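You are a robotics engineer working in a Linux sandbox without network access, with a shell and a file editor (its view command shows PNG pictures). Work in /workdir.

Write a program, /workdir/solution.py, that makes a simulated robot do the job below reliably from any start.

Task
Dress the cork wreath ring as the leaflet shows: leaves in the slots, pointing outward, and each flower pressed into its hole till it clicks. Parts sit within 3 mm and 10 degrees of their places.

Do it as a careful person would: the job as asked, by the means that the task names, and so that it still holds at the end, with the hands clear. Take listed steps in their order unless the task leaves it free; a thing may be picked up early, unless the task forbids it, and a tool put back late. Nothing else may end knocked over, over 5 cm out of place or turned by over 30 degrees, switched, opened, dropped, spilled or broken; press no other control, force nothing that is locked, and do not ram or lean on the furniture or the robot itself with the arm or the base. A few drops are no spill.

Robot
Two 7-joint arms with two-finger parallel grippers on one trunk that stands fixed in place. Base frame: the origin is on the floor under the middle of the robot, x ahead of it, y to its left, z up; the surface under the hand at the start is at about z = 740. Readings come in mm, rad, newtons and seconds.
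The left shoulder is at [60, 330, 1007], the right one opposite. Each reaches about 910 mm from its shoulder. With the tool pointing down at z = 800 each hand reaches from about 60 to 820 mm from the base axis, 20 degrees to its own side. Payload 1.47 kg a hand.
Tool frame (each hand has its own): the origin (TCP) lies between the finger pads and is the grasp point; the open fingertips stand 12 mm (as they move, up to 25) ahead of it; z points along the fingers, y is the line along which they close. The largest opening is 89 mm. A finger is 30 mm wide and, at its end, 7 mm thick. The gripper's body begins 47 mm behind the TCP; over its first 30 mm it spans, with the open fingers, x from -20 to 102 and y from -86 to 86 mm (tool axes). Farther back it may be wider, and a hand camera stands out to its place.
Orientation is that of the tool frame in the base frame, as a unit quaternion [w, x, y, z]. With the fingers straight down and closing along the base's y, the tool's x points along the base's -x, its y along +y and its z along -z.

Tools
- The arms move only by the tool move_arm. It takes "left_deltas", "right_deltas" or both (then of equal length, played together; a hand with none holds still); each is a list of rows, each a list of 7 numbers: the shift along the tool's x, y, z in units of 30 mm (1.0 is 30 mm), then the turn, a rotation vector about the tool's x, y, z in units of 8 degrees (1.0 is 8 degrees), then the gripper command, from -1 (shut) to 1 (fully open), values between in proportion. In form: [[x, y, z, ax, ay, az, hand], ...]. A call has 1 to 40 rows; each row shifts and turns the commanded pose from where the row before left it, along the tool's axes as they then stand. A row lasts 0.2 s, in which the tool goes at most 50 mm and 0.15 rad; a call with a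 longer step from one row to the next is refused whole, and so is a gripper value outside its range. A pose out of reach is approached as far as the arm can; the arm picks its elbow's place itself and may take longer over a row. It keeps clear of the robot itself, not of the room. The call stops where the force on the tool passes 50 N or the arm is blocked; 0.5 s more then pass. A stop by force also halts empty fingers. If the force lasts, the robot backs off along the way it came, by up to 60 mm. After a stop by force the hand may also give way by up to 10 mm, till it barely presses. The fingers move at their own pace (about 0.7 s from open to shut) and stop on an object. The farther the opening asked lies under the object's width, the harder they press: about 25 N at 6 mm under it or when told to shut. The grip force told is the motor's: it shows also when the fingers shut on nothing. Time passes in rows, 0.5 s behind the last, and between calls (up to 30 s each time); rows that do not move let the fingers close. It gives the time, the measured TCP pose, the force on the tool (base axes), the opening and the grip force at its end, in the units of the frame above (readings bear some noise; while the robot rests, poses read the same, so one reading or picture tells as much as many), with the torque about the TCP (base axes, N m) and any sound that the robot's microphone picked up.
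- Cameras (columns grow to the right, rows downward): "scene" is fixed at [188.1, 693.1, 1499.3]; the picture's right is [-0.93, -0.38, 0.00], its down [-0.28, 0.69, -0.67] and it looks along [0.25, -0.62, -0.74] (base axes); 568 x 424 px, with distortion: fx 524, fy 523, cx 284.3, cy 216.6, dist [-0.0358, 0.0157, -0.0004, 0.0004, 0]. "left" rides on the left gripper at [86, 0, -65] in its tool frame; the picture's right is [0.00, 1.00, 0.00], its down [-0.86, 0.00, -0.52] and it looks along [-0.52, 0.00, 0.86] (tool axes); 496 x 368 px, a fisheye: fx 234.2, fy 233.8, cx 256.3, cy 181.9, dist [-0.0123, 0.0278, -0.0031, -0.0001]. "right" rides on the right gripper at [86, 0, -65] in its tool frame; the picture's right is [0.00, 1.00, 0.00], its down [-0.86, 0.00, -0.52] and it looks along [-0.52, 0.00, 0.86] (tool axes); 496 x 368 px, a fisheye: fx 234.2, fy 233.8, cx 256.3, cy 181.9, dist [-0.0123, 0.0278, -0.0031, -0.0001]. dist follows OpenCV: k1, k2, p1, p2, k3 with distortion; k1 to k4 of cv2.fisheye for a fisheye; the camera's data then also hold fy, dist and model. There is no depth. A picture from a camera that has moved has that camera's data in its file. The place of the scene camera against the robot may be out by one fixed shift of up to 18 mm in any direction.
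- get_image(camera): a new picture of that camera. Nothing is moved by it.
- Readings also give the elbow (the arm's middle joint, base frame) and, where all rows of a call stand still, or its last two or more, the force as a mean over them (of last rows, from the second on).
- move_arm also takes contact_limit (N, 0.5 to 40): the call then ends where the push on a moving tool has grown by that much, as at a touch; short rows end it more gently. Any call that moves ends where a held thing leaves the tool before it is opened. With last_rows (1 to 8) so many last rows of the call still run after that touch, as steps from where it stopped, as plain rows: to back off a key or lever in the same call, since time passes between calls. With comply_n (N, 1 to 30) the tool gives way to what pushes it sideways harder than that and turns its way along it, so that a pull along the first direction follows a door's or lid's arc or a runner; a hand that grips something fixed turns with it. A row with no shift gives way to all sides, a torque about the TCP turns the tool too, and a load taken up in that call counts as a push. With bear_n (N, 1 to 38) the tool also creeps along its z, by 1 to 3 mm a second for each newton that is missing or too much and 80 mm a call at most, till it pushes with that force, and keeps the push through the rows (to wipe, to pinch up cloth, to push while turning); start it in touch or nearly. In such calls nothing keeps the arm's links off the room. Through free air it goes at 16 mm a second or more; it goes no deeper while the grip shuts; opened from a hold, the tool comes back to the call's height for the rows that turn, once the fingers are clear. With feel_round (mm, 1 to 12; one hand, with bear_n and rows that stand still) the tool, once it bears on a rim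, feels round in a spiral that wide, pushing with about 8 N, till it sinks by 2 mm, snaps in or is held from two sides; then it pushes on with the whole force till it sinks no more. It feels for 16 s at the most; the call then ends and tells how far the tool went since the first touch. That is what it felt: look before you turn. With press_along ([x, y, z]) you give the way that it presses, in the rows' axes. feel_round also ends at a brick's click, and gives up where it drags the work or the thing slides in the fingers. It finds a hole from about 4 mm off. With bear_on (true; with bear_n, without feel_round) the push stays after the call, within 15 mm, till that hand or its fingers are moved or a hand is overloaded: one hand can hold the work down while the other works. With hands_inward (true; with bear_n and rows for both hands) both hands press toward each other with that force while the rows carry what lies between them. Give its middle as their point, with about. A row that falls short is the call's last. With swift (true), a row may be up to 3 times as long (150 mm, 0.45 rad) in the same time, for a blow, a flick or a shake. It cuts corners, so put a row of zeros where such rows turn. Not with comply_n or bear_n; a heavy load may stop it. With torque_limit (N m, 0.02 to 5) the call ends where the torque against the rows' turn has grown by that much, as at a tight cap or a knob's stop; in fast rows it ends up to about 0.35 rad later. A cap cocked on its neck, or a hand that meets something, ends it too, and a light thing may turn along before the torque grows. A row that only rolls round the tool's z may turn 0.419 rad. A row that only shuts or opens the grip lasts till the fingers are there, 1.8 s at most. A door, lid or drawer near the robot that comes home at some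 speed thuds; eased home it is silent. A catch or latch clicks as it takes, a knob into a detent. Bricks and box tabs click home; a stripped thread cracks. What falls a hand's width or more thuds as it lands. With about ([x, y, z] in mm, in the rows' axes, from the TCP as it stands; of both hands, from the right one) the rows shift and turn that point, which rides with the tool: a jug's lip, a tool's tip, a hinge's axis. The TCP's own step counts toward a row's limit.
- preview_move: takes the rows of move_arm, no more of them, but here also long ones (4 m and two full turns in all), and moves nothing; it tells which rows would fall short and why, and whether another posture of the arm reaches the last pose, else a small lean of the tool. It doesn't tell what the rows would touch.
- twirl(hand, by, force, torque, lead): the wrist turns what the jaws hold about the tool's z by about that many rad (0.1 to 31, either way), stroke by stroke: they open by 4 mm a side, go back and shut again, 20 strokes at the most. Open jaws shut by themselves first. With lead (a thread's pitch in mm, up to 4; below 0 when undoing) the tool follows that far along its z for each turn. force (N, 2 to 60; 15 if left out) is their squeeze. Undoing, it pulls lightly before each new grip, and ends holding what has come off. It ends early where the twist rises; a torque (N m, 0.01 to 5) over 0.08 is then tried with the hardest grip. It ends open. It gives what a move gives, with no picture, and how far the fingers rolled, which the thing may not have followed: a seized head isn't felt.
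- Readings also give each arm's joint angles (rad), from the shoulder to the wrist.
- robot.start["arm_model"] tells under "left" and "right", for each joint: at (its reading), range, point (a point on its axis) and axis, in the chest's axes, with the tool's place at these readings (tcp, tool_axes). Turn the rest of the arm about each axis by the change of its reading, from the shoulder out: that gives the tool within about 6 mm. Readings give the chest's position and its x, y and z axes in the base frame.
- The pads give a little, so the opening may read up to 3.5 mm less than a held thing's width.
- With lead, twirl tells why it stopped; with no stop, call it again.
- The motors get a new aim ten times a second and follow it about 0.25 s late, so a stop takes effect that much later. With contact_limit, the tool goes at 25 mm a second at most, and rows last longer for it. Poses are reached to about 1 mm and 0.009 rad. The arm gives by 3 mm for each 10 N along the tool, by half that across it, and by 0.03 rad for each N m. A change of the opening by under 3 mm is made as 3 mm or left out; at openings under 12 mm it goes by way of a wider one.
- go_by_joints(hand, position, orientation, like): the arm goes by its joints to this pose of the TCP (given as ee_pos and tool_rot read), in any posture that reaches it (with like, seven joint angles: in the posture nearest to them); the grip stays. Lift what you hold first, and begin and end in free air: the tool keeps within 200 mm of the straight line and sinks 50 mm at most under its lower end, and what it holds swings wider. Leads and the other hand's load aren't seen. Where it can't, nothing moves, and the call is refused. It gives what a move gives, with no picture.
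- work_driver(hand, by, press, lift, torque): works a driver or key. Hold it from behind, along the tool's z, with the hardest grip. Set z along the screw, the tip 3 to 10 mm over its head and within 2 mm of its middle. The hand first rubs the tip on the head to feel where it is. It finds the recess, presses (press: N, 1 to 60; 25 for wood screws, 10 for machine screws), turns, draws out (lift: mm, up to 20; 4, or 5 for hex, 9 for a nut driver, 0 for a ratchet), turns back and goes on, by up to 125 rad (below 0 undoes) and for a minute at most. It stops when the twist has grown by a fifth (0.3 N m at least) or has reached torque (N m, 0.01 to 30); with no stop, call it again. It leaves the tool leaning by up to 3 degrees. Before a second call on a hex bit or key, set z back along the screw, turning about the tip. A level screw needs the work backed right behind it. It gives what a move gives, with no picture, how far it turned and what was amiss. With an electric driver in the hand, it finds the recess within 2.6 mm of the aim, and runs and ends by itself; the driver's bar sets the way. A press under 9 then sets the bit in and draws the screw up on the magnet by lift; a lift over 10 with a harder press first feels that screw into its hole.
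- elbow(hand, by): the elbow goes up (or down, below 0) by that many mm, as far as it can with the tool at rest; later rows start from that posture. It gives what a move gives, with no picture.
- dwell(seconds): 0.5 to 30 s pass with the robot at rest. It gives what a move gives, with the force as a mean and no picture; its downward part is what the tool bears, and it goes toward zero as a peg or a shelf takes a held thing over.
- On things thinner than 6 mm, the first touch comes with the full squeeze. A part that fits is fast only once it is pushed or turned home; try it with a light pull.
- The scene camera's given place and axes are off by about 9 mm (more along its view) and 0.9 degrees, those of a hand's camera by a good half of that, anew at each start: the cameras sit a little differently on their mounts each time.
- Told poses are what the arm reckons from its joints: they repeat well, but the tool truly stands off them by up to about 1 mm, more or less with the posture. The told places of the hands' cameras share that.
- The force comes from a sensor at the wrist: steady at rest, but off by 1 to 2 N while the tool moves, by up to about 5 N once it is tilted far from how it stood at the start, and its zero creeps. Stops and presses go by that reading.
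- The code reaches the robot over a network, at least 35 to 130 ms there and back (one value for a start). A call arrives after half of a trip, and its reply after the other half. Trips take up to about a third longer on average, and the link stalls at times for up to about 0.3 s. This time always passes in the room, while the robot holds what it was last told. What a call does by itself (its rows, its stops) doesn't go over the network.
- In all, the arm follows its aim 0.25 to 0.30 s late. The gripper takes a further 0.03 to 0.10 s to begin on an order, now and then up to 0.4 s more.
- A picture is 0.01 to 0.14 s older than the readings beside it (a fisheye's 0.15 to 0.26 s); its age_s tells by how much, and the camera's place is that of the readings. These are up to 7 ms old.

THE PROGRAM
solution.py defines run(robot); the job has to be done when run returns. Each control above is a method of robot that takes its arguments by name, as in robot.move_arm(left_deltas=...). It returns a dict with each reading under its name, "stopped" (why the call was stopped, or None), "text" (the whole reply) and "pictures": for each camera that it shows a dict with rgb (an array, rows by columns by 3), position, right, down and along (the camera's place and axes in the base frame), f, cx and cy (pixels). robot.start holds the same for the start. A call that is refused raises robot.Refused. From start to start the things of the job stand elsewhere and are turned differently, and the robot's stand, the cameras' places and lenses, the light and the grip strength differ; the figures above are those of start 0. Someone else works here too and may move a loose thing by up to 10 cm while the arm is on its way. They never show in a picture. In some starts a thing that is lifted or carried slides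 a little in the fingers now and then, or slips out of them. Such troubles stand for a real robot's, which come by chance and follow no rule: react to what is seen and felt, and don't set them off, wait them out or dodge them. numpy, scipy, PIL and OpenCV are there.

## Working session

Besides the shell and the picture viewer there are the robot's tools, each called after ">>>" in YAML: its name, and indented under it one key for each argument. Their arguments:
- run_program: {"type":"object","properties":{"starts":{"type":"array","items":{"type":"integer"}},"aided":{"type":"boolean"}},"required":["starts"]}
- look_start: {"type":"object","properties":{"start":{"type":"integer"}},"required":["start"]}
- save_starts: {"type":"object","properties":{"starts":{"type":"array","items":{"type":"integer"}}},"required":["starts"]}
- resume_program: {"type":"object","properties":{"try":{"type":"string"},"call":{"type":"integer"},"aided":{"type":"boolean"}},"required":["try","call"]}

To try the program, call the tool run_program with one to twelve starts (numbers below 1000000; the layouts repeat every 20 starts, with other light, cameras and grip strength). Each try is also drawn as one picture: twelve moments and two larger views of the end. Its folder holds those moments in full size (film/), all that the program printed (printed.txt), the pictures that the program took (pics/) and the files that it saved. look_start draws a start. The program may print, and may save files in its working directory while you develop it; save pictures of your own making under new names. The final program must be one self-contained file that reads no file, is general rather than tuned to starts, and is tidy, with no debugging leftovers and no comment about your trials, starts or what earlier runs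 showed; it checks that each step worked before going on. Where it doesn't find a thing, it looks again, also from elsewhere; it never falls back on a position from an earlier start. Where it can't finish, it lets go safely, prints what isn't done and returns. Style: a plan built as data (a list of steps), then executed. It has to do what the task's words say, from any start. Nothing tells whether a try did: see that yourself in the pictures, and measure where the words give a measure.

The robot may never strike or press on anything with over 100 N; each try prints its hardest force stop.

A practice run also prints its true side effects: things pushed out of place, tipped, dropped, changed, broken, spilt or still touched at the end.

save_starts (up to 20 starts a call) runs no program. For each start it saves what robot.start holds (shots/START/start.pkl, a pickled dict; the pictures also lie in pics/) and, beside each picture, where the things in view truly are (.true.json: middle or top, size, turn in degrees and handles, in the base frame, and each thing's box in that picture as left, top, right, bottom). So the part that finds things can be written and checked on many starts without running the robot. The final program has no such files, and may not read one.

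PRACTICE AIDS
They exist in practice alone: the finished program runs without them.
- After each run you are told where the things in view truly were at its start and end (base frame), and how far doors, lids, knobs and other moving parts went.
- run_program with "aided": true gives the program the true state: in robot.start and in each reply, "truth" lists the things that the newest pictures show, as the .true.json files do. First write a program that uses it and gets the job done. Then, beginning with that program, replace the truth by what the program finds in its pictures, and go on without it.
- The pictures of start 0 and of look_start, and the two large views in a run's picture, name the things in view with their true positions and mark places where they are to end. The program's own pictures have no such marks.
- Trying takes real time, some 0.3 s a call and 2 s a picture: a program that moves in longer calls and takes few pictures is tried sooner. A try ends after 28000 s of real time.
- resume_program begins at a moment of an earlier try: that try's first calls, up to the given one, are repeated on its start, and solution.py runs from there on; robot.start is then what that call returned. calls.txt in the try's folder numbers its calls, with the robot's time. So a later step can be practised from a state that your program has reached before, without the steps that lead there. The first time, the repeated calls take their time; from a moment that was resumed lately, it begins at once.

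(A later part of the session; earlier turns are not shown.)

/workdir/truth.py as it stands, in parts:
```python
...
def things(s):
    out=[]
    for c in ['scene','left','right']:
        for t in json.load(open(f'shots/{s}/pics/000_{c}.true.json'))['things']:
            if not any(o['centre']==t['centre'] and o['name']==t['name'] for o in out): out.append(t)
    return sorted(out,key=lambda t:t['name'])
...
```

View /workdir/v/m.png

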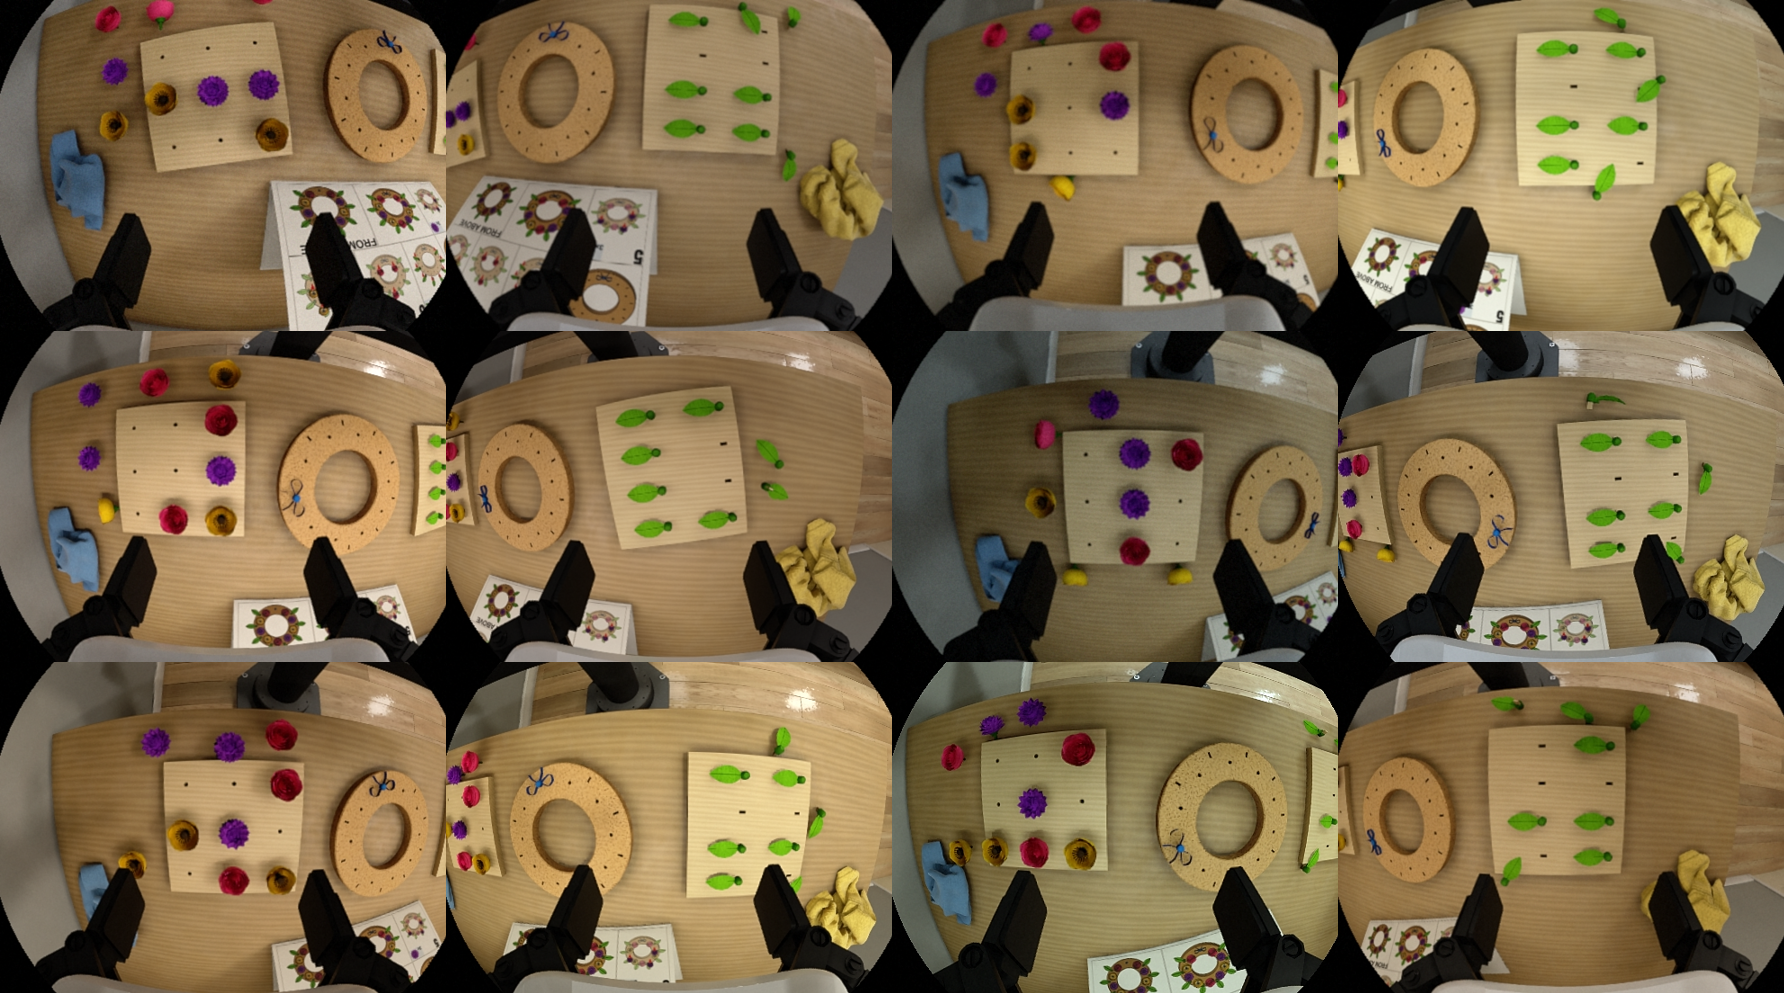

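```bash
cd /workdir && ls -la && cat lib0.py && cat kin.py && cat vis0.py
```

```text
total 76
drwxr-xr-x  8 agent agent 4096 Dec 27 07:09 .
drwxr-xr-x 22 root  root  4096 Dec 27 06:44 ..
drwxr-xr-x  2 agent agent 4096 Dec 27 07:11 __pycache__
-rw-r--r--  1 agent agent 2156 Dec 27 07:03 cal0.py
-rw-r--r--  1 agent agent 1314 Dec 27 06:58 kin.py
-rw-r--r--  1 agent agent 5554 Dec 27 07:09 lib0.py
-rw-r--r--  1 agent agent  858 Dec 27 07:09 meas.py
-rw-r--r--  1 agent agent  428 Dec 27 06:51 mont.py
drwxr-xr-x  2 agent agent 4096 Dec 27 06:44 pics
drwxr-xr-x 14 agent agent 4096 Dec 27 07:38 runs
drwxr-xr-x 22 agent agent 4096 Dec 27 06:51 shots
-rw-r--r--  1 agent agent  993 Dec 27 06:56 show.py
-rw-r--r--  1 agent agent 1648 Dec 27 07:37 solution.py
drwxr-xr-x  3 agent agent 4096 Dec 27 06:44 start0
-rw-r--r--  1 agent agent  581 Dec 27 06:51 truth.py
drwxr-xr-x  2 agent agent 4096 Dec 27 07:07 v
-rw-r--r--  1 agent agent 2154 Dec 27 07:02 vis0.py
import numpy as np, pickle, os
from scipy.spatial.transform import Rotation as Rot
def q2R(q): return Rot.from_quat([q[1],q[2],q[3],q[0]]).as_matrix()
def R2q(R):
    q=Rot.from_matrix(R).as_quat(); return [float(q[3]),float(q[0]),float(q[1]),float(q[2])]
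def rz(a): return Rot.from_rotvec([0,0,np.radians(a)]).as_matrix()
def ry(a): return Rot.from_rotvec([0,np.radians(a),0]).as_matrix()
def rx(a): return Rot.from_rotvec([np.radians(a),0,0]).as_matrix()
DOWN=np.diag([-1.,1,-1])
def down(yaw=0,pitch=0,roll=0): return rz(yaw)@DOWN@ry(pitch)@rx(roll)
class Bot:
    def __init__(s,robot):
        s.r=robot; s.last=robot.start; s.grip={h:2*robot.start[h+'_opening']/89-1 for h in('left','right')}; s.log=[]
        s.grip={h:min(1,g) for h,g in s.grip.items()}
    def pose(s,h): return np.array(s.last[h+'_ee_pos'],float),q2R(s.last[h+'_tool_rot'])
    def rows(s,h,p,R,step=40,astep=0.13,g=None,p0=None,R0=None):
        if p0 is None: p0,R0=s.pose(h)
        p=np.array(p,float)
        rv=Rot.from_matrix(R0.T@R).as_rotvec()
        n=int(max(1,np.ceil(np.linalg.norm(p-p0)/step),np.ceil(np.linalg.norm(rv)/astep)))
        out=[];Rc=R0
        for i in range(n):
            out.append([float(x) for x in list(Rc.T@(p-p0)/n/30)+list(np.degrees(rv/n)/8)+[s.grip[h] if g is None else g]])
            Rc=Rc@Rot.from_rotvec(rv/n).as_matrix()
        return out
    def move(s,h,rows,**k):
        for i in range(0,len(rows),40):
            s.last=s.r.move_arm(**{h+'_deltas':rows[i:i+40]},**k)
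            if s.last['stopped']: print('STOP',s.last['stopped']); break
        s.grip[h]=rows[-1][6]
        return s.last
    def go(s,h,p,R,step=40,g=None,**k):
        r=s.move(h,s.rows(h,p,R,step,g=g),**k)
        pp,RR=s.pose(h)
        e=np.linalg.norm(pp-p); a=np.degrees(np.linalg.norm(Rot.from_matrix(RR.T@R).as_rotvec()))
        if e>1.5 or a>1: print('off',h,np.round(pp-p,1),round(a,1))
        return r
    def hand(s,h,w):
        return s.move(h,[[0,0,0,0,0,0,2*w/89-1]])
    def snap(s,cam,tag=''):
        r=s.r.get_image(camera=cam)
        s.log.append(dict(tag=tag,cam=cam,pic=r['pictures'][cam],state={k:v for k,v in s.last.items() if k!='pictures'},truth=r.get('truth')))
        return r
    def lookat(s,h,target,dist,yaw=0,pitch=0,tag=''):
        R=down(yaw,pitch); c=np.array([86,0,-65.]); al=np.array([-.518,0,.855])
        p=np.array(target)-R@(c+al*dist)
        s.go(h,p,R); return s.snap(h,tag)
    def save(s,name):
        pickle.dump(s.log,open(name,'wb'))
from kin import Kin
import time
def best_q(K,h,p,R,q0=None):
    best=None
    sh=np.array([60,330 if h=='left' else -330]); az=np.arctan2(p[1]-sh[1],p[0]-sh[0])*(-1 if h=='left' else 1)
    for j7 in(-2,0,2):
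      for j5 in (0,):
        q,ok=K.ik(np.array(p,float),R,[az,0.1,0,2.1,j5,1.0,j7],100)
        if ok:
            c=abs(q[2])+abs(q[4])*.3+max(0,abs(q[6])-2.7)*5+(0 if q0 is None else .05*np.abs(q-q0).max())
            if best is None or c<best[0]: best=(c,q)
    return None if best is None else best[1]
def jgo(s,h,p,R):
    K=Kin(s.r.start,h); q=best_q(K,h,p,R,np.array(s.last[h+'_joint angles']))
    t=time.time();t0=s.last['time_s']
    s.last=s.r.go_by_joints(hand=h,position=[float(x) for x in p],orientation=R2q(R),**({} if q is None else dict(like=[float(x) for x in q])))
    pp,RR=s.pose(h)
    print('jgo',h,np.round(pp-p,1),None if q is None else np.round(s.last[h+'_joint angles']-q,2),s.last['stopped'],round(s.last['time_s']-t0,1),round(time.time()-t,1))
Bot.jgo=jgo
def dwell(s,t=0.5): s.last=s.r.dwell(seconds=t); return s.last
Bot.dwell=dwell
def campose(target,dist,R):
    c=np.array([86,0,-65.]); al=np.array([-.518,0,.855])
    return np.array(target)-R@(c+al*dist)
def frame(z,x):
    z=np.array(z,float);z/=np.linalg.norm(z);x=np.array(x,float);x=x-z*(x@z);x/=np.linalg.norm(x)
    return np.c_[x,np.cross(z,x),z]
def touch(s,h,d=40,lim=3,step=2):
    r=s.move(h,[[0,0,step/30,0,0,0,s.grip[h]]]*int(d/step),contact_limit=lim)
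    r=s.dwell()
    return r[h+'_ee_pos'],r[h+'_force'],r[h+'_opening']
Bot.touch=touch
def best_q(K,h,p,R,q0=None):
    best=None
    sh=np.array([60,330 if h=='left' else -330]); w=np.array(p)-200*R[:,2]
    az=np.arctan2(w[1]-sh[1],w[0]-sh[0])*(-1 if h=='left' else 1)
    for j7 in(-2,0,2):
      for j5 in (0,1.5,-1.5):
        q,ok=K.ik(np.array(p,float),R,[az,0.1,0,2.1,j5,1.0,j7],60)
        if ok:
            c=abs(q[2])+abs(q[4])*.3+max(0,abs(q[6])-2.7)*5+(0 if q0 is None else .1*np.abs(q-q0).max())
            if best is None or c<best[0]: best=(c,q)
    return None if best is None else best[1]
def fine(s,h,p,R,step=40,n=2):
    for i in range(n):
        rows=s.rows(h,p,R,step); s.move(h,rows+[[0,0,0,0,0,0,s.grip[h]]]*2)
        if np.linalg.norm(s.pose(h)[0]-p)<0.4: break
Bot.fine=fine
def ringfit(b,h,c,yaw,corr):
    from cal0 import marks,model,least_squares
    from vis0 import Cam
    b.snap(h,'ring'); cam=Cam(b.log[-1]['pic'],corr)
    P=marks(cam,c,764); M=model(c,yaw,764,96.5,114.5)
    D=np.linalg.norm(P[:,None]-M[None],axis=2); j=D.argmin(0); ok=D.min(0)<4
    s=least_squares(lambda x:(model(x[:2],x[2],764,96.5,114.5)[ok]-P[j[ok]])[:,:2].ravel(),np.r_[c,yaw],loss='soft_l1',f_scale=.3)
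    print('ring',s.x[:2].round(2),np.degrees(s.x[2]).round(2),ok.sum(),np.abs(s.fun).mean().round(2))
    return s.x[:2],s.x[2],model(s.x[:2],s.x[2],764,96.5,114.5)
def brief(r,h): return (r[h+'_ee_pos'],r[h+'_force'],r[h+'_opening'],r['stopped'] and r['stopped'][:90],[l for l in r['text'].split('\n') if not l.startswith(('left','right','chest','time_s','stopped'))])
import numpy as np
from scipy.spatial.transform import Rotation as Rot
def rod(a,t):
    K=np.array([[0,-a[2],a[1]],[a[2],0,-a[0]],[-a[1],a[0],0]]); return np.eye(3)+np.sin(t)*K+(1-np.cos(t))*K@K
class Kin:
    def __init__(s,start,h):
        m=start['arm_model'][h]; C=np.array(start['chest axes']).T; c=np.array(start['chest position'])
        s.at=np.array(m['at']); s.lim=np.array(m['range']); s.pt=np.array(m['point'])@C.T+c
        s.ax=np.array(m['axis'])@C.T; s.ax/=np.linalg.norm(s.ax,axis=1)[:,None]
        s.tcp=C@m['tcp']+c; s.R=C@np.array(m['tool_axes']).T
    def fk(s,q):
        R=np.eye(3);t=np.zeros(3);P=[];A=[]
        for i in range(7):
            P.append(R@s.pt[i]+t);A.append(R@s.ax[i])
            r=rod(s.ax[i],q[i]-s.at[i]); t=t+R@(s.pt[i]-r@s.pt[i]); R=R@r
        return R@s.tcp+t,R@s.R,np.array(P),np.array(A)
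    def ik(s,p,R,q0,it=60):
        q=np.array(q0,float)
        for k in range(it):
            pp,RR,P,A=s.fk(q)
            e=np.r_[(p-pp)/300,Rot.from_matrix(R@RR.T).as_rotvec()]
            if np.linalg.norm(e)<1e-3: return q,True
            J=np.vstack([np.cross(A,pp-P).T/300,A.T])
            d=J.T@np.linalg.solve(J@J.T+1e-3*np.eye(6),e)
            d*=min(1,0.3/np.abs(d).max())
            q=np.clip(q+d,s.lim[:,0]+.03,s.lim[:,1]-.03)
        return q,False
import numpy as np,cv2
from scipy.spatial.transform import Rotation as Rot
class Cam:
    def __init__(s,pic,corr=None):
        s.pic=pic; s.rgb=pic['rgb']; s.p=np.array(pic['position'],float)
        R=np.array([pic['right'],pic['down'],pic['along']],float).T
        u,_,vt=np.linalg.svd(R); s.R=u@vt
        if corr is not None:
            s.p=s.p+s.R@corr[:3]; s.R=s.R@Rot.from_rotvec(corr[3:6]).as_matrix()
        s.f=np.array([pic['f'],pic['fy']]); s.c=np.array([pic['cx'],pic['cy']]); s.k=np.array(pic['dist'])
        if corr is not None and len(corr)>6:
            s.f=s.f*(1+corr[6]); s.c=s.c+corr[7:9]
    def proj(s,P):
        X=(np.asarray(P,float)-s.p)@s.R; r=np.hypot(X[...,0],X[...,1])+1e-9; t=np.arctan2(r,X[...,2]); t2=t*t;k=s.k
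        d=t*(1+t2*(k[0]+t2*(k[1]+t2*(k[2]+t2*k[3]))))
        return X[...,:2]*(d/r)[...,None]*s.f+s.c
    def ray(s,uv):
        m=(np.asarray(uv,float)-s.c)/s.f; d=np.linalg.norm(m,axis=-1)+1e-9; t=d.copy();k=s.k
        for _ in range(8):
            t2=t*t; t=d/(1+t2*(k[0]+t2*(k[1]+t2*(k[2]+t2*k[3]))))
        return np.concatenate([m*(np.sin(t)/d)[...,None],np.cos(t)[...,None]],-1)@s.R.T
    def plane(s,uv,z):
        d=s.ray(uv); return s.p+d*((z-s.p[2])/d[...,2])[...,None]
    def view(s,o,ex,ey,w,h,res):
        # picture of the plane through o; ex right, ey down
        u,v=np.meshgrid((np.arange(w)-w/2)*res,(np.arange(h)-h/2)*res)
        uv=s.proj(np.array(o)+u[...,None]*np.array(ex)+v[...,None]*np.array(ey)).astype(np.float32)
        return cv2.remap(s.rgb,uv[...,0],uv[...,1],cv2.INTER_CUBIC)
def spots(rgb):
    g=cv2.GaussianBlur(rgb[:,:,0].astype(np.float32),(0,0),0.7)
    bg=cv2.medianBlur(rgb[:,:,0],15).astype(np.float32)
    d=1-g/np.maximum(bg,1)
    n,lab,st,_=cv2.connectedComponentsWithStats(((d>0.3)&(bg>50)).astype(np.uint8))
    out=[]
    for i in range(1,n):
        if not 3<=st[i,4]<200: continue
        m=cv2.dilate((lab==i).astype(np.uint8),np.ones((3,3)))>0
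        v,u=np.nonzero(m); w=np.clip(d[m]-0.2,0,None)
        if d[m].max()<0.42: continue
        out.append([(u*w).sum()/w.sum(),(v*w).sum()/w.sum(),st[i,4],d[m].max()])
    return np.array(out)
```

```bash
cd /workdir && cat cal0.py && cat meas.py && cat show.py && cat truth.py && cat solution.py
```

```text
import pickle
from vis0 import *
from scipy.optimize import least_squares
from scipy.ndimage import maximum_filter
np.set_printoptions(precision=2,suppress=True,linewidth=170)
def marks(cam,c,z):
    res=0.6;N=500
    im=cam.view([c[0],c[1],z],[1,0,0],[0,1,0],N,N,res)
    r=im[:,:,0].astype(np.float32); bg=cv2.medianBlur(im[:,:,0],31).astype(np.float32)
    d=1-cv2.GaussianBlur(r,(0,0),1.5)/np.maximum(bg,1)
    pk=(d==maximum_filter(d,21))&(d>0.3)
    out=[]
    for v,u in zip(*np.nonzero(pk)):
        if min(u,v)<20 or max(u,v)>N-21: continue
        w=d[v-16:v+17,u-16:u+17]; m=(w>0.45*d[v,u]).astype(np.uint8)
        n,lab=cv2.connectedComponents(m); m=lab==lab[16,16]
        if m[0].any() or m[-1].any() or m[:,0].any() or m[:,-1].any(): continue
        vv,uu=np.nonzero(m); ww=w[m]-0.45*d[v,u]
        out.append([(u-16+(uu*ww).sum()/ww.sum()-N/2)*res+c[0],(v-16+(vv*ww).sum()/ww.sum()-N/2)*res+c[1],z])
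    return np.array(out)
ANG=np.radians(np.r_[36*np.arange(1,10),54+36*np.arange(8)])
def model(c,yaw,z,rh,rs):
    r=np.r_[[rh]*9,[rs]*8]; return np.c_[c[0]+r*np.cos(ANG+yaw),c[1]+r*np.sin(ANG+yaw),np.full(17,z)]
if __name__=='__main__':
  L=pickle.load(open('runs/004_start0/log.pkl','rb'))
  obs=[]
  for l in L:
    cam=Cam(l['pic']); P=marks(cam,[405,-29],762); M=model([405,-29],np.radians(-109),762,97,115)
    D=np.linalg.norm(P[:,None]-M[None],axis=2); j=D.argmin(0); ok=D.min(0)<11
    obs.append((l,np.nonzero(ok)[0],cam.proj(P[j[ok]])))
  for n in (6,9):
   for h in('left','right'):
    def res(x):
        M=model(x[:2],x[2],x[3],x[4],x[5])
        return np.concatenate([(Cam(l['pic'],x[6:]).proj(M[i])-uv).ravel() for l,i,uv in obs if l['cam']==h])
    s=least_squares(res,np.r_[405,-29,np.radians(-109),762,97,115,np.zeros(n)],loss='soft_l1',f_scale=0.3,x_scale='jac')
    print(h,s.x[:2],np.degrees(s.x[2]),s.x[3:6],'t',s.x[6:9],'r',np.degrees(s.x[9:12]),s.x[12:]*np.array([100,1,1])[:n-6],'med',np.median(abs(s.fun)),len(s.fun))
    k=0
    for l,i,uv in obs:
        if l['cam']==h: e=s.fun[k:k+2*len(i)].reshape(-1,2);k+=2*len(i); print('   ',l['tag'],len(i),np.median(e,0),np.median(abs(e-np.median(e,0))).round(2))
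import pickle
from vis0 import *
from lib0 import q2R
from show import mont
C0={'left':np.r_[-2.97,-1.19,-8.44,np.radians([.27,-.35,-.01])],'right':np.r_[1.65,2.64,9.44,np.radians([-.01,.32,-.58])]}
def grid(l,o,ex,ey,w,h,res,step=10,gain=1.6):
    im=Cam(l['pic'],C0[l['cam']]).view(o,ex,ey,int(w/res),int(h/res),res)
    im=(255*(im/255.)**(1/gain)).astype(np.uint8); ov=im.copy()
    for k in range(-30,31):
        u=int(round(im.shape[1]/2+k*step/res)); v=int(round(im.shape[0]/2+k*step/res)); c=(255,0,0) if k==0 else (0,255,255)
        cv2.line(ov,(u,0),(u,9999),c,1); cv2.line(ov,(0,v),(9999,v),c,1)
        cv2.putText(im,str(k*step),(u+2,10),0,.35,(255,255,0)); cv2.putText(im,str(k*step),(2,v-2),0,.35,(255,255,0))
    return cv2.addWeighted(im,.75,ov,.25,0)
def tool(l,h): return np.array(l['state'][h+'_ee_pos']),q2R(l['state'][h+'_tool_rot'])
import pickle,cv2,numpy as np,sys
def mont(ims,out,cols=3,sc=1.0):
    ims=[cv2.resize(i,None,fx=sc,fy=sc,interpolation=cv2.INTER_CUBIC) for i in ims]
    H=max(i.shape[0] for i in ims);W=max(i.shape[1] for i in ims)
    ims=[cv2.copyMakeBorder(i,0,H-i.shape[0],0,W-i.shape[1],cv2.BORDER_CONSTANT) for i in ims]
    while len(ims)%cols: ims.append(np.zeros_like(ims[0]))
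    cv2.imwrite(out,np.vstack([np.hstack(ims[i:i+cols]) for i in range(0,len(ims),cols)])[:,:,::-1])
if __name__=='__main__':
    L=pickle.load(open(sys.argv[1],'rb'))
    idx=eval(sys.argv[2]); cols=int(sys.argv[3]); sc=float(sys.argv[4])
    crop=eval(sys.argv[5]) if len(sys.argv)>5 else None
    ims=[]
    for i in idx:
        im=L[i]['pic']['rgb'].copy()
        if crop: im=im[crop[1]:crop[3],crop[0]:crop[2]].copy()
        im=cv2.resize(im,None,fx=sc,fy=sc,interpolation=cv2.INTER_CUBIC)
        cv2.putText(im,f"{i} {L[i]['tag']}",(5,15),0,0.5,(255,255,0),1)
        ims.append(im)
    mont(ims,'v/m.png',cols)
import json,glob
def things(s):
    out=[]
    for c in ['scene','left','right']:
        for t in json.load(open(f'shots/{s}/pics/000_{c}.true.json'))['things']:
            if not any(o['centre']==t['centre'] and o['name']==t['name'] for o in out): out.append(t)
    return sorted(out,key=lambda t:t['name'])
if __name__=='__main__':
  for s in range(20):
    print('---',s)
    for t in things(s): print('  ',t['name'],t['centre'],t['size'],t['yaw'],t['tilt'],t['foot_top_z'],{k:v for k,v in t.items() if k not in('name','centre','size','yaw','tilt','foot_top_z','box')} or '')
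import sys,os,time,json
sys.path.insert(0,'/workdir')
from lib0 import *
def camat(c,R): return np.array(c,float)-R@[86,0,-65]
def run(robot):
  b=Bot(robot)
  T=[]
  tr=robot.start['truth']; tr=tr['things'] if isinstance(tr,dict) and 'things' in tr else tr
  if isinstance(tr,dict): tr=[t for v in tr.values() for t in (v['things'] if isinstance(v,dict) else v)]
  for t in tr:
      if not any(o['centre']==t['centre'] for o in T): T.append(t)
  t0=time.time()
  try:
    c=np.array([t for t in T if 'ring' in t['name']][0]['centre']); c[2]=764
    for h,sg in(('right',-1),('left',1)):
        for x,y in((400,420),(480,260)):
            R=down(0,20); b.jgo(h,camat([x,sg*y,1090],R),R); b.dwell(); b.snap(h,'survey')
        if h=='right': b.jgo(h,[400,-400,1050],down(20))
    for h,sg in(('left',1),('right',-1)):
        base=np.degrees(np.arctan2(c[1]-sg*330,c[0]-60))
        for yaw,pitch,dist in[(0,20,250),(70,0,210),(150,0,210)]:
            R=down(base+yaw,pitch); p=campose(c,dist,R)
            try: b.jgo(h,p,R)
            except robot.Refused as e: print('refused',e); continue
            b.dwell(); b.snap(h,f'cal {yaw} {pitch}')
        parts=[t for t in T if ('leaf pick'==t['name'] if h=='left' else 'paper' in t['name'])]
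        parts.sort(key=lambda t:t['centre'][2])
        R=down(40); b.jgo(h,[420,sg*330,950],R)
        for t in parts[:4]:
            for off in([-80,0],[0,90]):
                b.fine(h,camat(np.r_[t['centre'][:2]+rz(40)[:2,:2]@off,915],R),R,n=1,step=48); b.snap(h,'close '+json.dumps(t))
        b.jgo(h,[400,sg*400,1050],down(20))
  finally:
    b.save('log.pkl'); print('real',t0,time.time(),T)
```

```bash
cd /workdir; python3 truth.py | awk '{print}' | grep -v "leaflet\|cloth" | head -60; cat shots/0/pics/000_scene.true.json | head -c 1500
```

```text
--- 0
   cork wreath ring [405.0, -29.0, 757.0] [258.0, 258.0, 34.0] -19.0 0 [740.0, 774.0] 
   leaf pick [315.0, 350.0, 759.0] [65.0, 29.0, 28.0] -90.0 0 [745.0, 774.0] 
   leaf pick [293.0, 219.0, 759.0] [65.0, 29.0, 28.0] -46.0 0 [745.0, 774.0] 
   leaf pick [517.0, 406.0, 754.0] [65.0, 29.0, 28.0] -70.0 0 [740.0, 769.0] 
   leaf pick [375.0, 243.0, 759.0] [65.0, 29.0, 28.0] -90.0 0 [745.0, 774.0] 
   leaf pick [435.0, 350.0, 759.0] [65.0, 29.0, 28.0] -90.0 0 [745.0, 774.0] 
   leaf pick [435.0, 243.0, 759.0] [65.0, 29.0, 28.0] -90.0 0 [745.0, 774.0] 
   leaf pick [568.0, 266.0, 751.0] [65.0, 29.0, 28.0] -89.0 172 [733.0, 770.0] 
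   leaf pick [510.0, 233.0, 759.0] [65.0, 29.0, 28.0] -177.0 0 [745.0, 774.0] 
   paper dahlia [387.0, -512.0, 765.0] [46.0, 46.0, 49.0] 149.0 0 [740.0, 790.0] 
   paper dahlia [405.0, -350.0, 769.0] [46.0, 46.0, 49.0] 110.0 0 [744.0, 794.0] 
   paper poppy [538.0, -252.0, 756.0] [46.0, 46.0, 49.0] 81.0 54 [718.0, 793.0] 
   paper poppy [273.0, -518.0, 765.0] [46.0, 46.0, 49.0] -143.0 0 [740.0, 790.0] 
   paper poppy [480.0, -425.0, 769.0] [46.0, 46.0, 49.0] 150.0 0 [744.0, 794.0] 
   paper rose [276.0, -360.0, 765.0] [46.0, 46.0, 49.0] 29.0 0 [740.0, 790.0] 
   paper rose [273.0, -258.0, 756.0] [46.0, 46.0, 49.0] -140.0 53 [715.0, 797.0] 
--- 1
   cork wreath ring [413.0, 34.0, 757.0] [258.0, 258.0, 34.0] -97.0 0 [740.0, 774.0] 
   leaf pick [296.0, 386.0, 759.0] [65.0, 29.0, 28.0] 25.0 0 [745.0, 774.0] 
   leaf pick [309.0, 282.0, 759.0] [65.0, 29.0, 28.0] -92.0 0 [745.0, 774.0] 
   leaf pick [264.0, 482.0, 747.0] [65.0, 29.0, 28.0] 159.0 18 [723.0, 770.0] 
   leaf pick [553.0, 467.0, 747.0] [65.0, 29.0, 28.0] 7.0 18 [723.0, 770.0] 
   leaf pick [433.0, 384.0, 759.0] [65.0, 29.0, 28.0] -92.0 0 [745.0, 774.0] 
   leaf pick [429.0, 277.0, 759.0] [65.0, 29.0, 28.0] -92.0 0 [745.0, 774.0] 
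   leaf pick [493.0, 382.0, 759.0] [65.0, 29.0, 28.0] -92.0 0 [745.0, 774.0] 
   leaf pick [489.0, 275.0, 759.0] [65.0, 29.0, 28.0] -92.0 0 [745.0, 774.0] 
   paper dahlia [385.0, -446.0, 765.0] [46.0, 46.0, 49.0] -87.0 0 [740.0, 790.0] 
   paper dahlia [432.0, -282.0, 769.0] [46.0, 46.0, 49.0] 118.0 0 [744.0, 794.0] 
   paper poppy [496.0, -198.0, 769.0] [46.0, 46.0, 49.0] -42.0 0 [744.0, 794.0] 
   paper poppy [441.0, -357.0, 769.0] [46.0, 46.0, 49.0] 38.0 0 [744.0, 794.0] 
   paper poppy [476.0, -443.0, 765.0] [46.0, 46.0, 49.0] -75.0 0 [740.0, 790.0] 
   paper rose [286.0, -466.0, 765.0] [46.0, 46.0, 49.0] 82.0 0 [740.0, 790.0] 
   paper rose [292.0, -373.0, 762.0] [46.0, 46.0, 49.0] 97.0 88 [728.0, 795.0] 
--- 2
   cork wreath ring [574.0, 136.0, 757.0] [258.0, 258.0, 34.0] -175.0 0 [740.0, 774.0] 
   leaf pick [398.0, 481.0, 759.0] [65.0, 29.0, 28.0] -86.0 0 [745.0, 774.0] 
   leaf pick [406.0, 374.0, 759.0] [65.0, 29.0, 28.0] -86.0 0 [745.0, 774.0] 
   leaf pick [670.0, 549.0, 747.0] [65.0, 29.0, 28.0] 23.0 18 [723.0, 770.0] 
   leaf pick [466.0, 378.0, 759.0] [65.0, 29.0, 28.0] -86.0 0 [745.0, 774.0] 
   leaf pick [518.0, 489.0, 759.0] [65.0, 29.0, 28.0] -86.0 0 [745.0, 774.0] 
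   leaf pick [525.0, 382.0, 759.0] [65.0, 29.0, 28.0] -86.0 0 [745.0, 774.0] 
   leaf pick [578.0, 493.0, 759.0] [65.0, 29.0, 28.0] -86.0 0 [745.0, 774.0] 
   leaf pick [585.0, 386.0, 759.0] [65.0, 29.0, 28.0] -86.0 0 [745.0, 774.0] 
   paper dahlia [444.0, -178.0, 769.0] [46.0, 46.0, 49.0] -7.0 0 [744.0, 794.0] 
   paper dahlia [519.0, -175.0, 769.0] [46.0, 46.0, 49.0] 113.0 0 [744.0, 794.0] 
   paper poppy [400.0, -257.0, 765.0] [46.0, 46.0, 49.0] -2.0 0 [740.0, 790.0] 
   paper poppy [522.0, -250.0, 769.0] [46.0, 46.0, 49.0] 33.0 0 [744.0, 794.0] 
   paper poppy [510.0, -358.0, 765.0] [46.0, 46.0, 49.0] -141.0 0 [740.0, 790.0] 
   paper rose [405.0, -349.0, 765.0] [46.0, 46.0, 49.0] 47.0 0 [740.0, 790.0] 
   paper rose [368.0, -96.0, 765.0] [46.0, 46.0, 49.0] -155.0 0 [740.0, 790.0] 
--- 3
   cork wreath ring [456.0, -20.0, 757.0] [258.0, 258.0, 34.0] 24.0 0 [740.0, 774.0] 
   leaf pick [365.0, 350.0, 759.0] [65.0, 29.0, 28.0] -90.0 0 [745.0, 774.0] 
   leaf pick [365.0, 243.0, 759.0] [65.0, 29.0, 28.0] -90.0 0 [745.0, 774.0] 
   leaf pick [425.0, 389.0, 759.0] [65.0, 29.0, 28.0] -48.0 0 [745.0, 774.0] 
   leaf pick [298.0, 330.0, 747.0] [65.0, 29.0, 28.0] -128.0 18 [723.0, 770.0] 
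   leaf pick [485.0, 350.0, 759.0] [65.0, 29.0, 28.0] -90.0 0 [745.0, 774.0] 
   leaf pick [485.0, 243.0, 759.0] [65.0, 29.0, 28.0] -90.0 0 [745.0, 774.0] 
   leaf pick [574.0, 315.0, 754.0] [65.0, 29.0, 28.0] 154.0 0 [740.0, 769.0] 
{"time_s": 0.0, "things": [{"name": "cork wreath ring", "centre": [405.0, -29.0, 757.0], "size": [258.0, 258.0, 34.0], "yaw": -19.0, "tilt": 0, "foot_top_z": [740.0, 774.0], "box": [255, 138, 385, 237]}, {"name": "leaf pick", "centre": [315.0, 350.0, 759.0], "size": [65.0, 29.0, 28.0], "yaw": -90.0, "tilt": 0, "foot_top_z": [745.0, 774.0], "box": [278, 338, 300, 376]}, {"name": "leaf pick", "centre": [293.0, 219.0, 759.0], "size": [65.0, 29.0, 28.0], "yaw": -46.0, "tilt": 0, "foot_top_z": [745.0, 774.0], "box": [321, 279, 342, 315]}, {"name": "leaf pick", "centre": [517.0, 406.0, 754.0], "size": [65.0, 29.0, 28.0], "yaw": -70.0, "tilt": 0, "foot_top_z": [740.0, 769.0], "box": [146, 323, 165, 363]}, {"name": "leaf pick", "centre": [375.0, 243.0, 759.0], "size": [65.0, 29.0, 28.0], "yaw": -90.0, "tilt": 0, "foot_top_z": [745.0, 774.0], "box": [270, 274, 290, 306]}, {"name": "leaf pick", "centre": [435.0, 350.0, 759.0], "size": [65.0, 29.0, 28.0], "yaw": -90.0, "tilt": 0, "foot_top_z": [745.0, 774.0], "box": [206, 312, 230, 347]}, {"name": "leaf pick", "centre": [435.0, 243.0, 759.0], "size": [65.0, 29.0, 28.0], "yaw": -90.0, "tilt": 0, "foot_top_z": [745.0, 774.0], "box": [236, 263, 258, 294]}, {"name": "leaf pick", "centre": [568.0, 266.0, 751.0], "size": [65.0, 29.0, 28.0], "yaw": -89.0, "tilt": 172, "foot_top_z": [733.0, 770.0], "box": [162, 255, 185, 283]}, {"name": "leaf pick", "centre": [510.0, 233.0, 759.0], "size": [65.0, 29.0, 28.0], "yaw": -177.0, "tilt": 0, "foot_top
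```

View /workdir/start0/pics/000_scene.png

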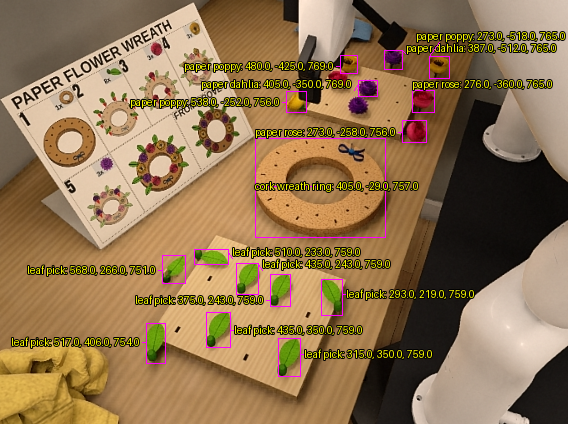

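```bash
cd /workdir && python3 -c "
from truth import things
import numpy as np
for s in range(20):
    T=things(s)
    r=[t for t in T if 'ring' in t['name']][0]
    c=np.array(r['centre'][:2])
    print(s,'ring',c,int(r['yaw']),'dL',int(np.hypot(*(c-[60,330]))),'dR',int(np.hypot(*(c-[60,-330]))))
    print('    L',' '.join(f\"({int(t['centre'][0])},{int(t['centre'][1])},{int(t['centre'][2])} y{int(t['yaw'])} t{t['tilt']})\" for t in T if t['name']=='leaf pick' and (t['tilt']>3 or t['centre'][2]!=759)))
    print('    F',' '.join(f\"{t['name'][6]}({int(t['centre'][0])},{int(t['centre'][1])},{int(t['centre'][2])} t{t['tilt']})\" for t in T if 'paper' in t['name'] and (t['tilt']>3)))
    print('    O',[(t['name'],t['centre']) for t in T if not any(k in t['name'] for k in('ring','leaf pick','paper'))])
"
```

```text
0 ring [405. -29.] -19 dL 497 dR 457
    L (517,406,754 y-70 t0) (568,266,751 y-89 t172)
    F p(538,-252,756 t54) r(273,-258,756 t53)
    O []
1 ring [413.  34.] -97 dL 460 dR 507
    L (264,482,747 y159 t18) (553,467,747 y7 t18)
    F r(292,-373,762 t88)
    O []
2 ring [574. 136.] -175 dL 549 dR 693
    L (670,549,747 y23 t18)
    F 
    O []
3 ring [456. -20.] 24 dL 528 dR 502
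    L (298,330,747 y-128 t18) (574,315,754 y154 t0)
    F d(321,-405,756 t54) p(583,-359,756 t53)
    O []
4 ring [480.  85.] -157 dL 486 dR 590
    L (306,358,751 y73 t172) (387,545,747 y145 t18) (613,387,747 y54 t18)
    F p(518,-384,756 t54)
    O []
5 ring [464.  18.] 116 dL 510 dR 533
    L (619,281,747 y-22 t18) (308,407,747 y-97 t18) (574,413,754 y149 t0)
    F p(549,-433,756 t54) r(322,-381,756 t54)
    O []
6 ring [645.  19.] 3 dL 662 dR 681
    L (427,202,754 y-80 t1) (457,452,747 y95 t18) (632,463,751 y132 t172)
    F 
    O []
7 ring [567.  56.] -69 dL 576 dR 637
    L (545,529,747 y-10 t18) (396,443,747 y154 t18) (674,488,754 y145 t1)
    F 
    O []
8 ring [458.  58.] 9 dL 482 dR 555
    L (507,525,747 y-2 t18) (361,523,747 y-20 t18)
    F 
    O []
9 ring [523.  90.] -174 dL 521 dR 625
    L (297,504,747 y132 t18) (573,467,754 y-140 t0) (615,286,751 y-95 t172)
    F 
    O []
10 ring [511.  22.] -171 dL 546 dR 572
    L (423,499,747 y43 t18) (632,415,754 y-107 t0)
    F p(638,-203,756 t54)
    O []
11 ring [454. 134.] -87 dL 440 dR 608
    L (524,575,747 y-6 t18) (428,558,747 y10 t18)
    F d(271,-209,756 t54) r(319,-333,756 t54)
    O []
12 ring [563. -22.] 57 dL 613 dR 589
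    L (718,390,747 y44 t18)
    F 
    O []
13 ring [531. -52.] 9 dL 606 dR 546
    L (474,423,747 y-138 t18) (540,443,751 y67 t172)
    F p(574,-483,756 t54)
    O []
14 ring [439. 124.] 174 dL 431 dR 591
    L (314,579,747 y166 t18) (575,573,747 y133 t18) (599,426,751 y104 t172)
    F 
    O []
15 ring [536. -79.] 24 dL 627 dR 538
    L (330,153,751 y-109 t172) (355,381,747 y150 t18) (355,273,747 y-122 t18) (624,160,754 y146 t0)
    F d(372,-489,756 t54)
    O []
16 ring [491. -34.] -19 dL 564 dR 522
    L (654,335,747 y-103 t18) (452,451,747 y98 t18) (616,255,754 y-137 t0)
    F d(634,-419,756 t54) r(367,-386,756 t54) r(367,-315,756 t54)
    O []
17 ring [580.  50.] 161 dL 590 dR 644
    L (521,527,747 y2 t18) (400,329,753 y81 t90) (662,474,754 y-137 t0)
    F p(689,-165,756 t54) p(689,-356,756 t54) r(446,-383,756 t54)
    O []
18 ring [464.  45.] -74 dL 494 dR 551
    L (299,455,751 y80 t172) (618,277,747 y-36 t18) (503,541,747 y23 t18)
    F r(322,-328,756 t54)
    O []
19 ring [454.   4.] 148 dL 511 dR 516
    L (291,261,751 y-86 t172) (343,475,747 y-45 t18) (648,415,751 y-28 t172)
    F 
    O []
```

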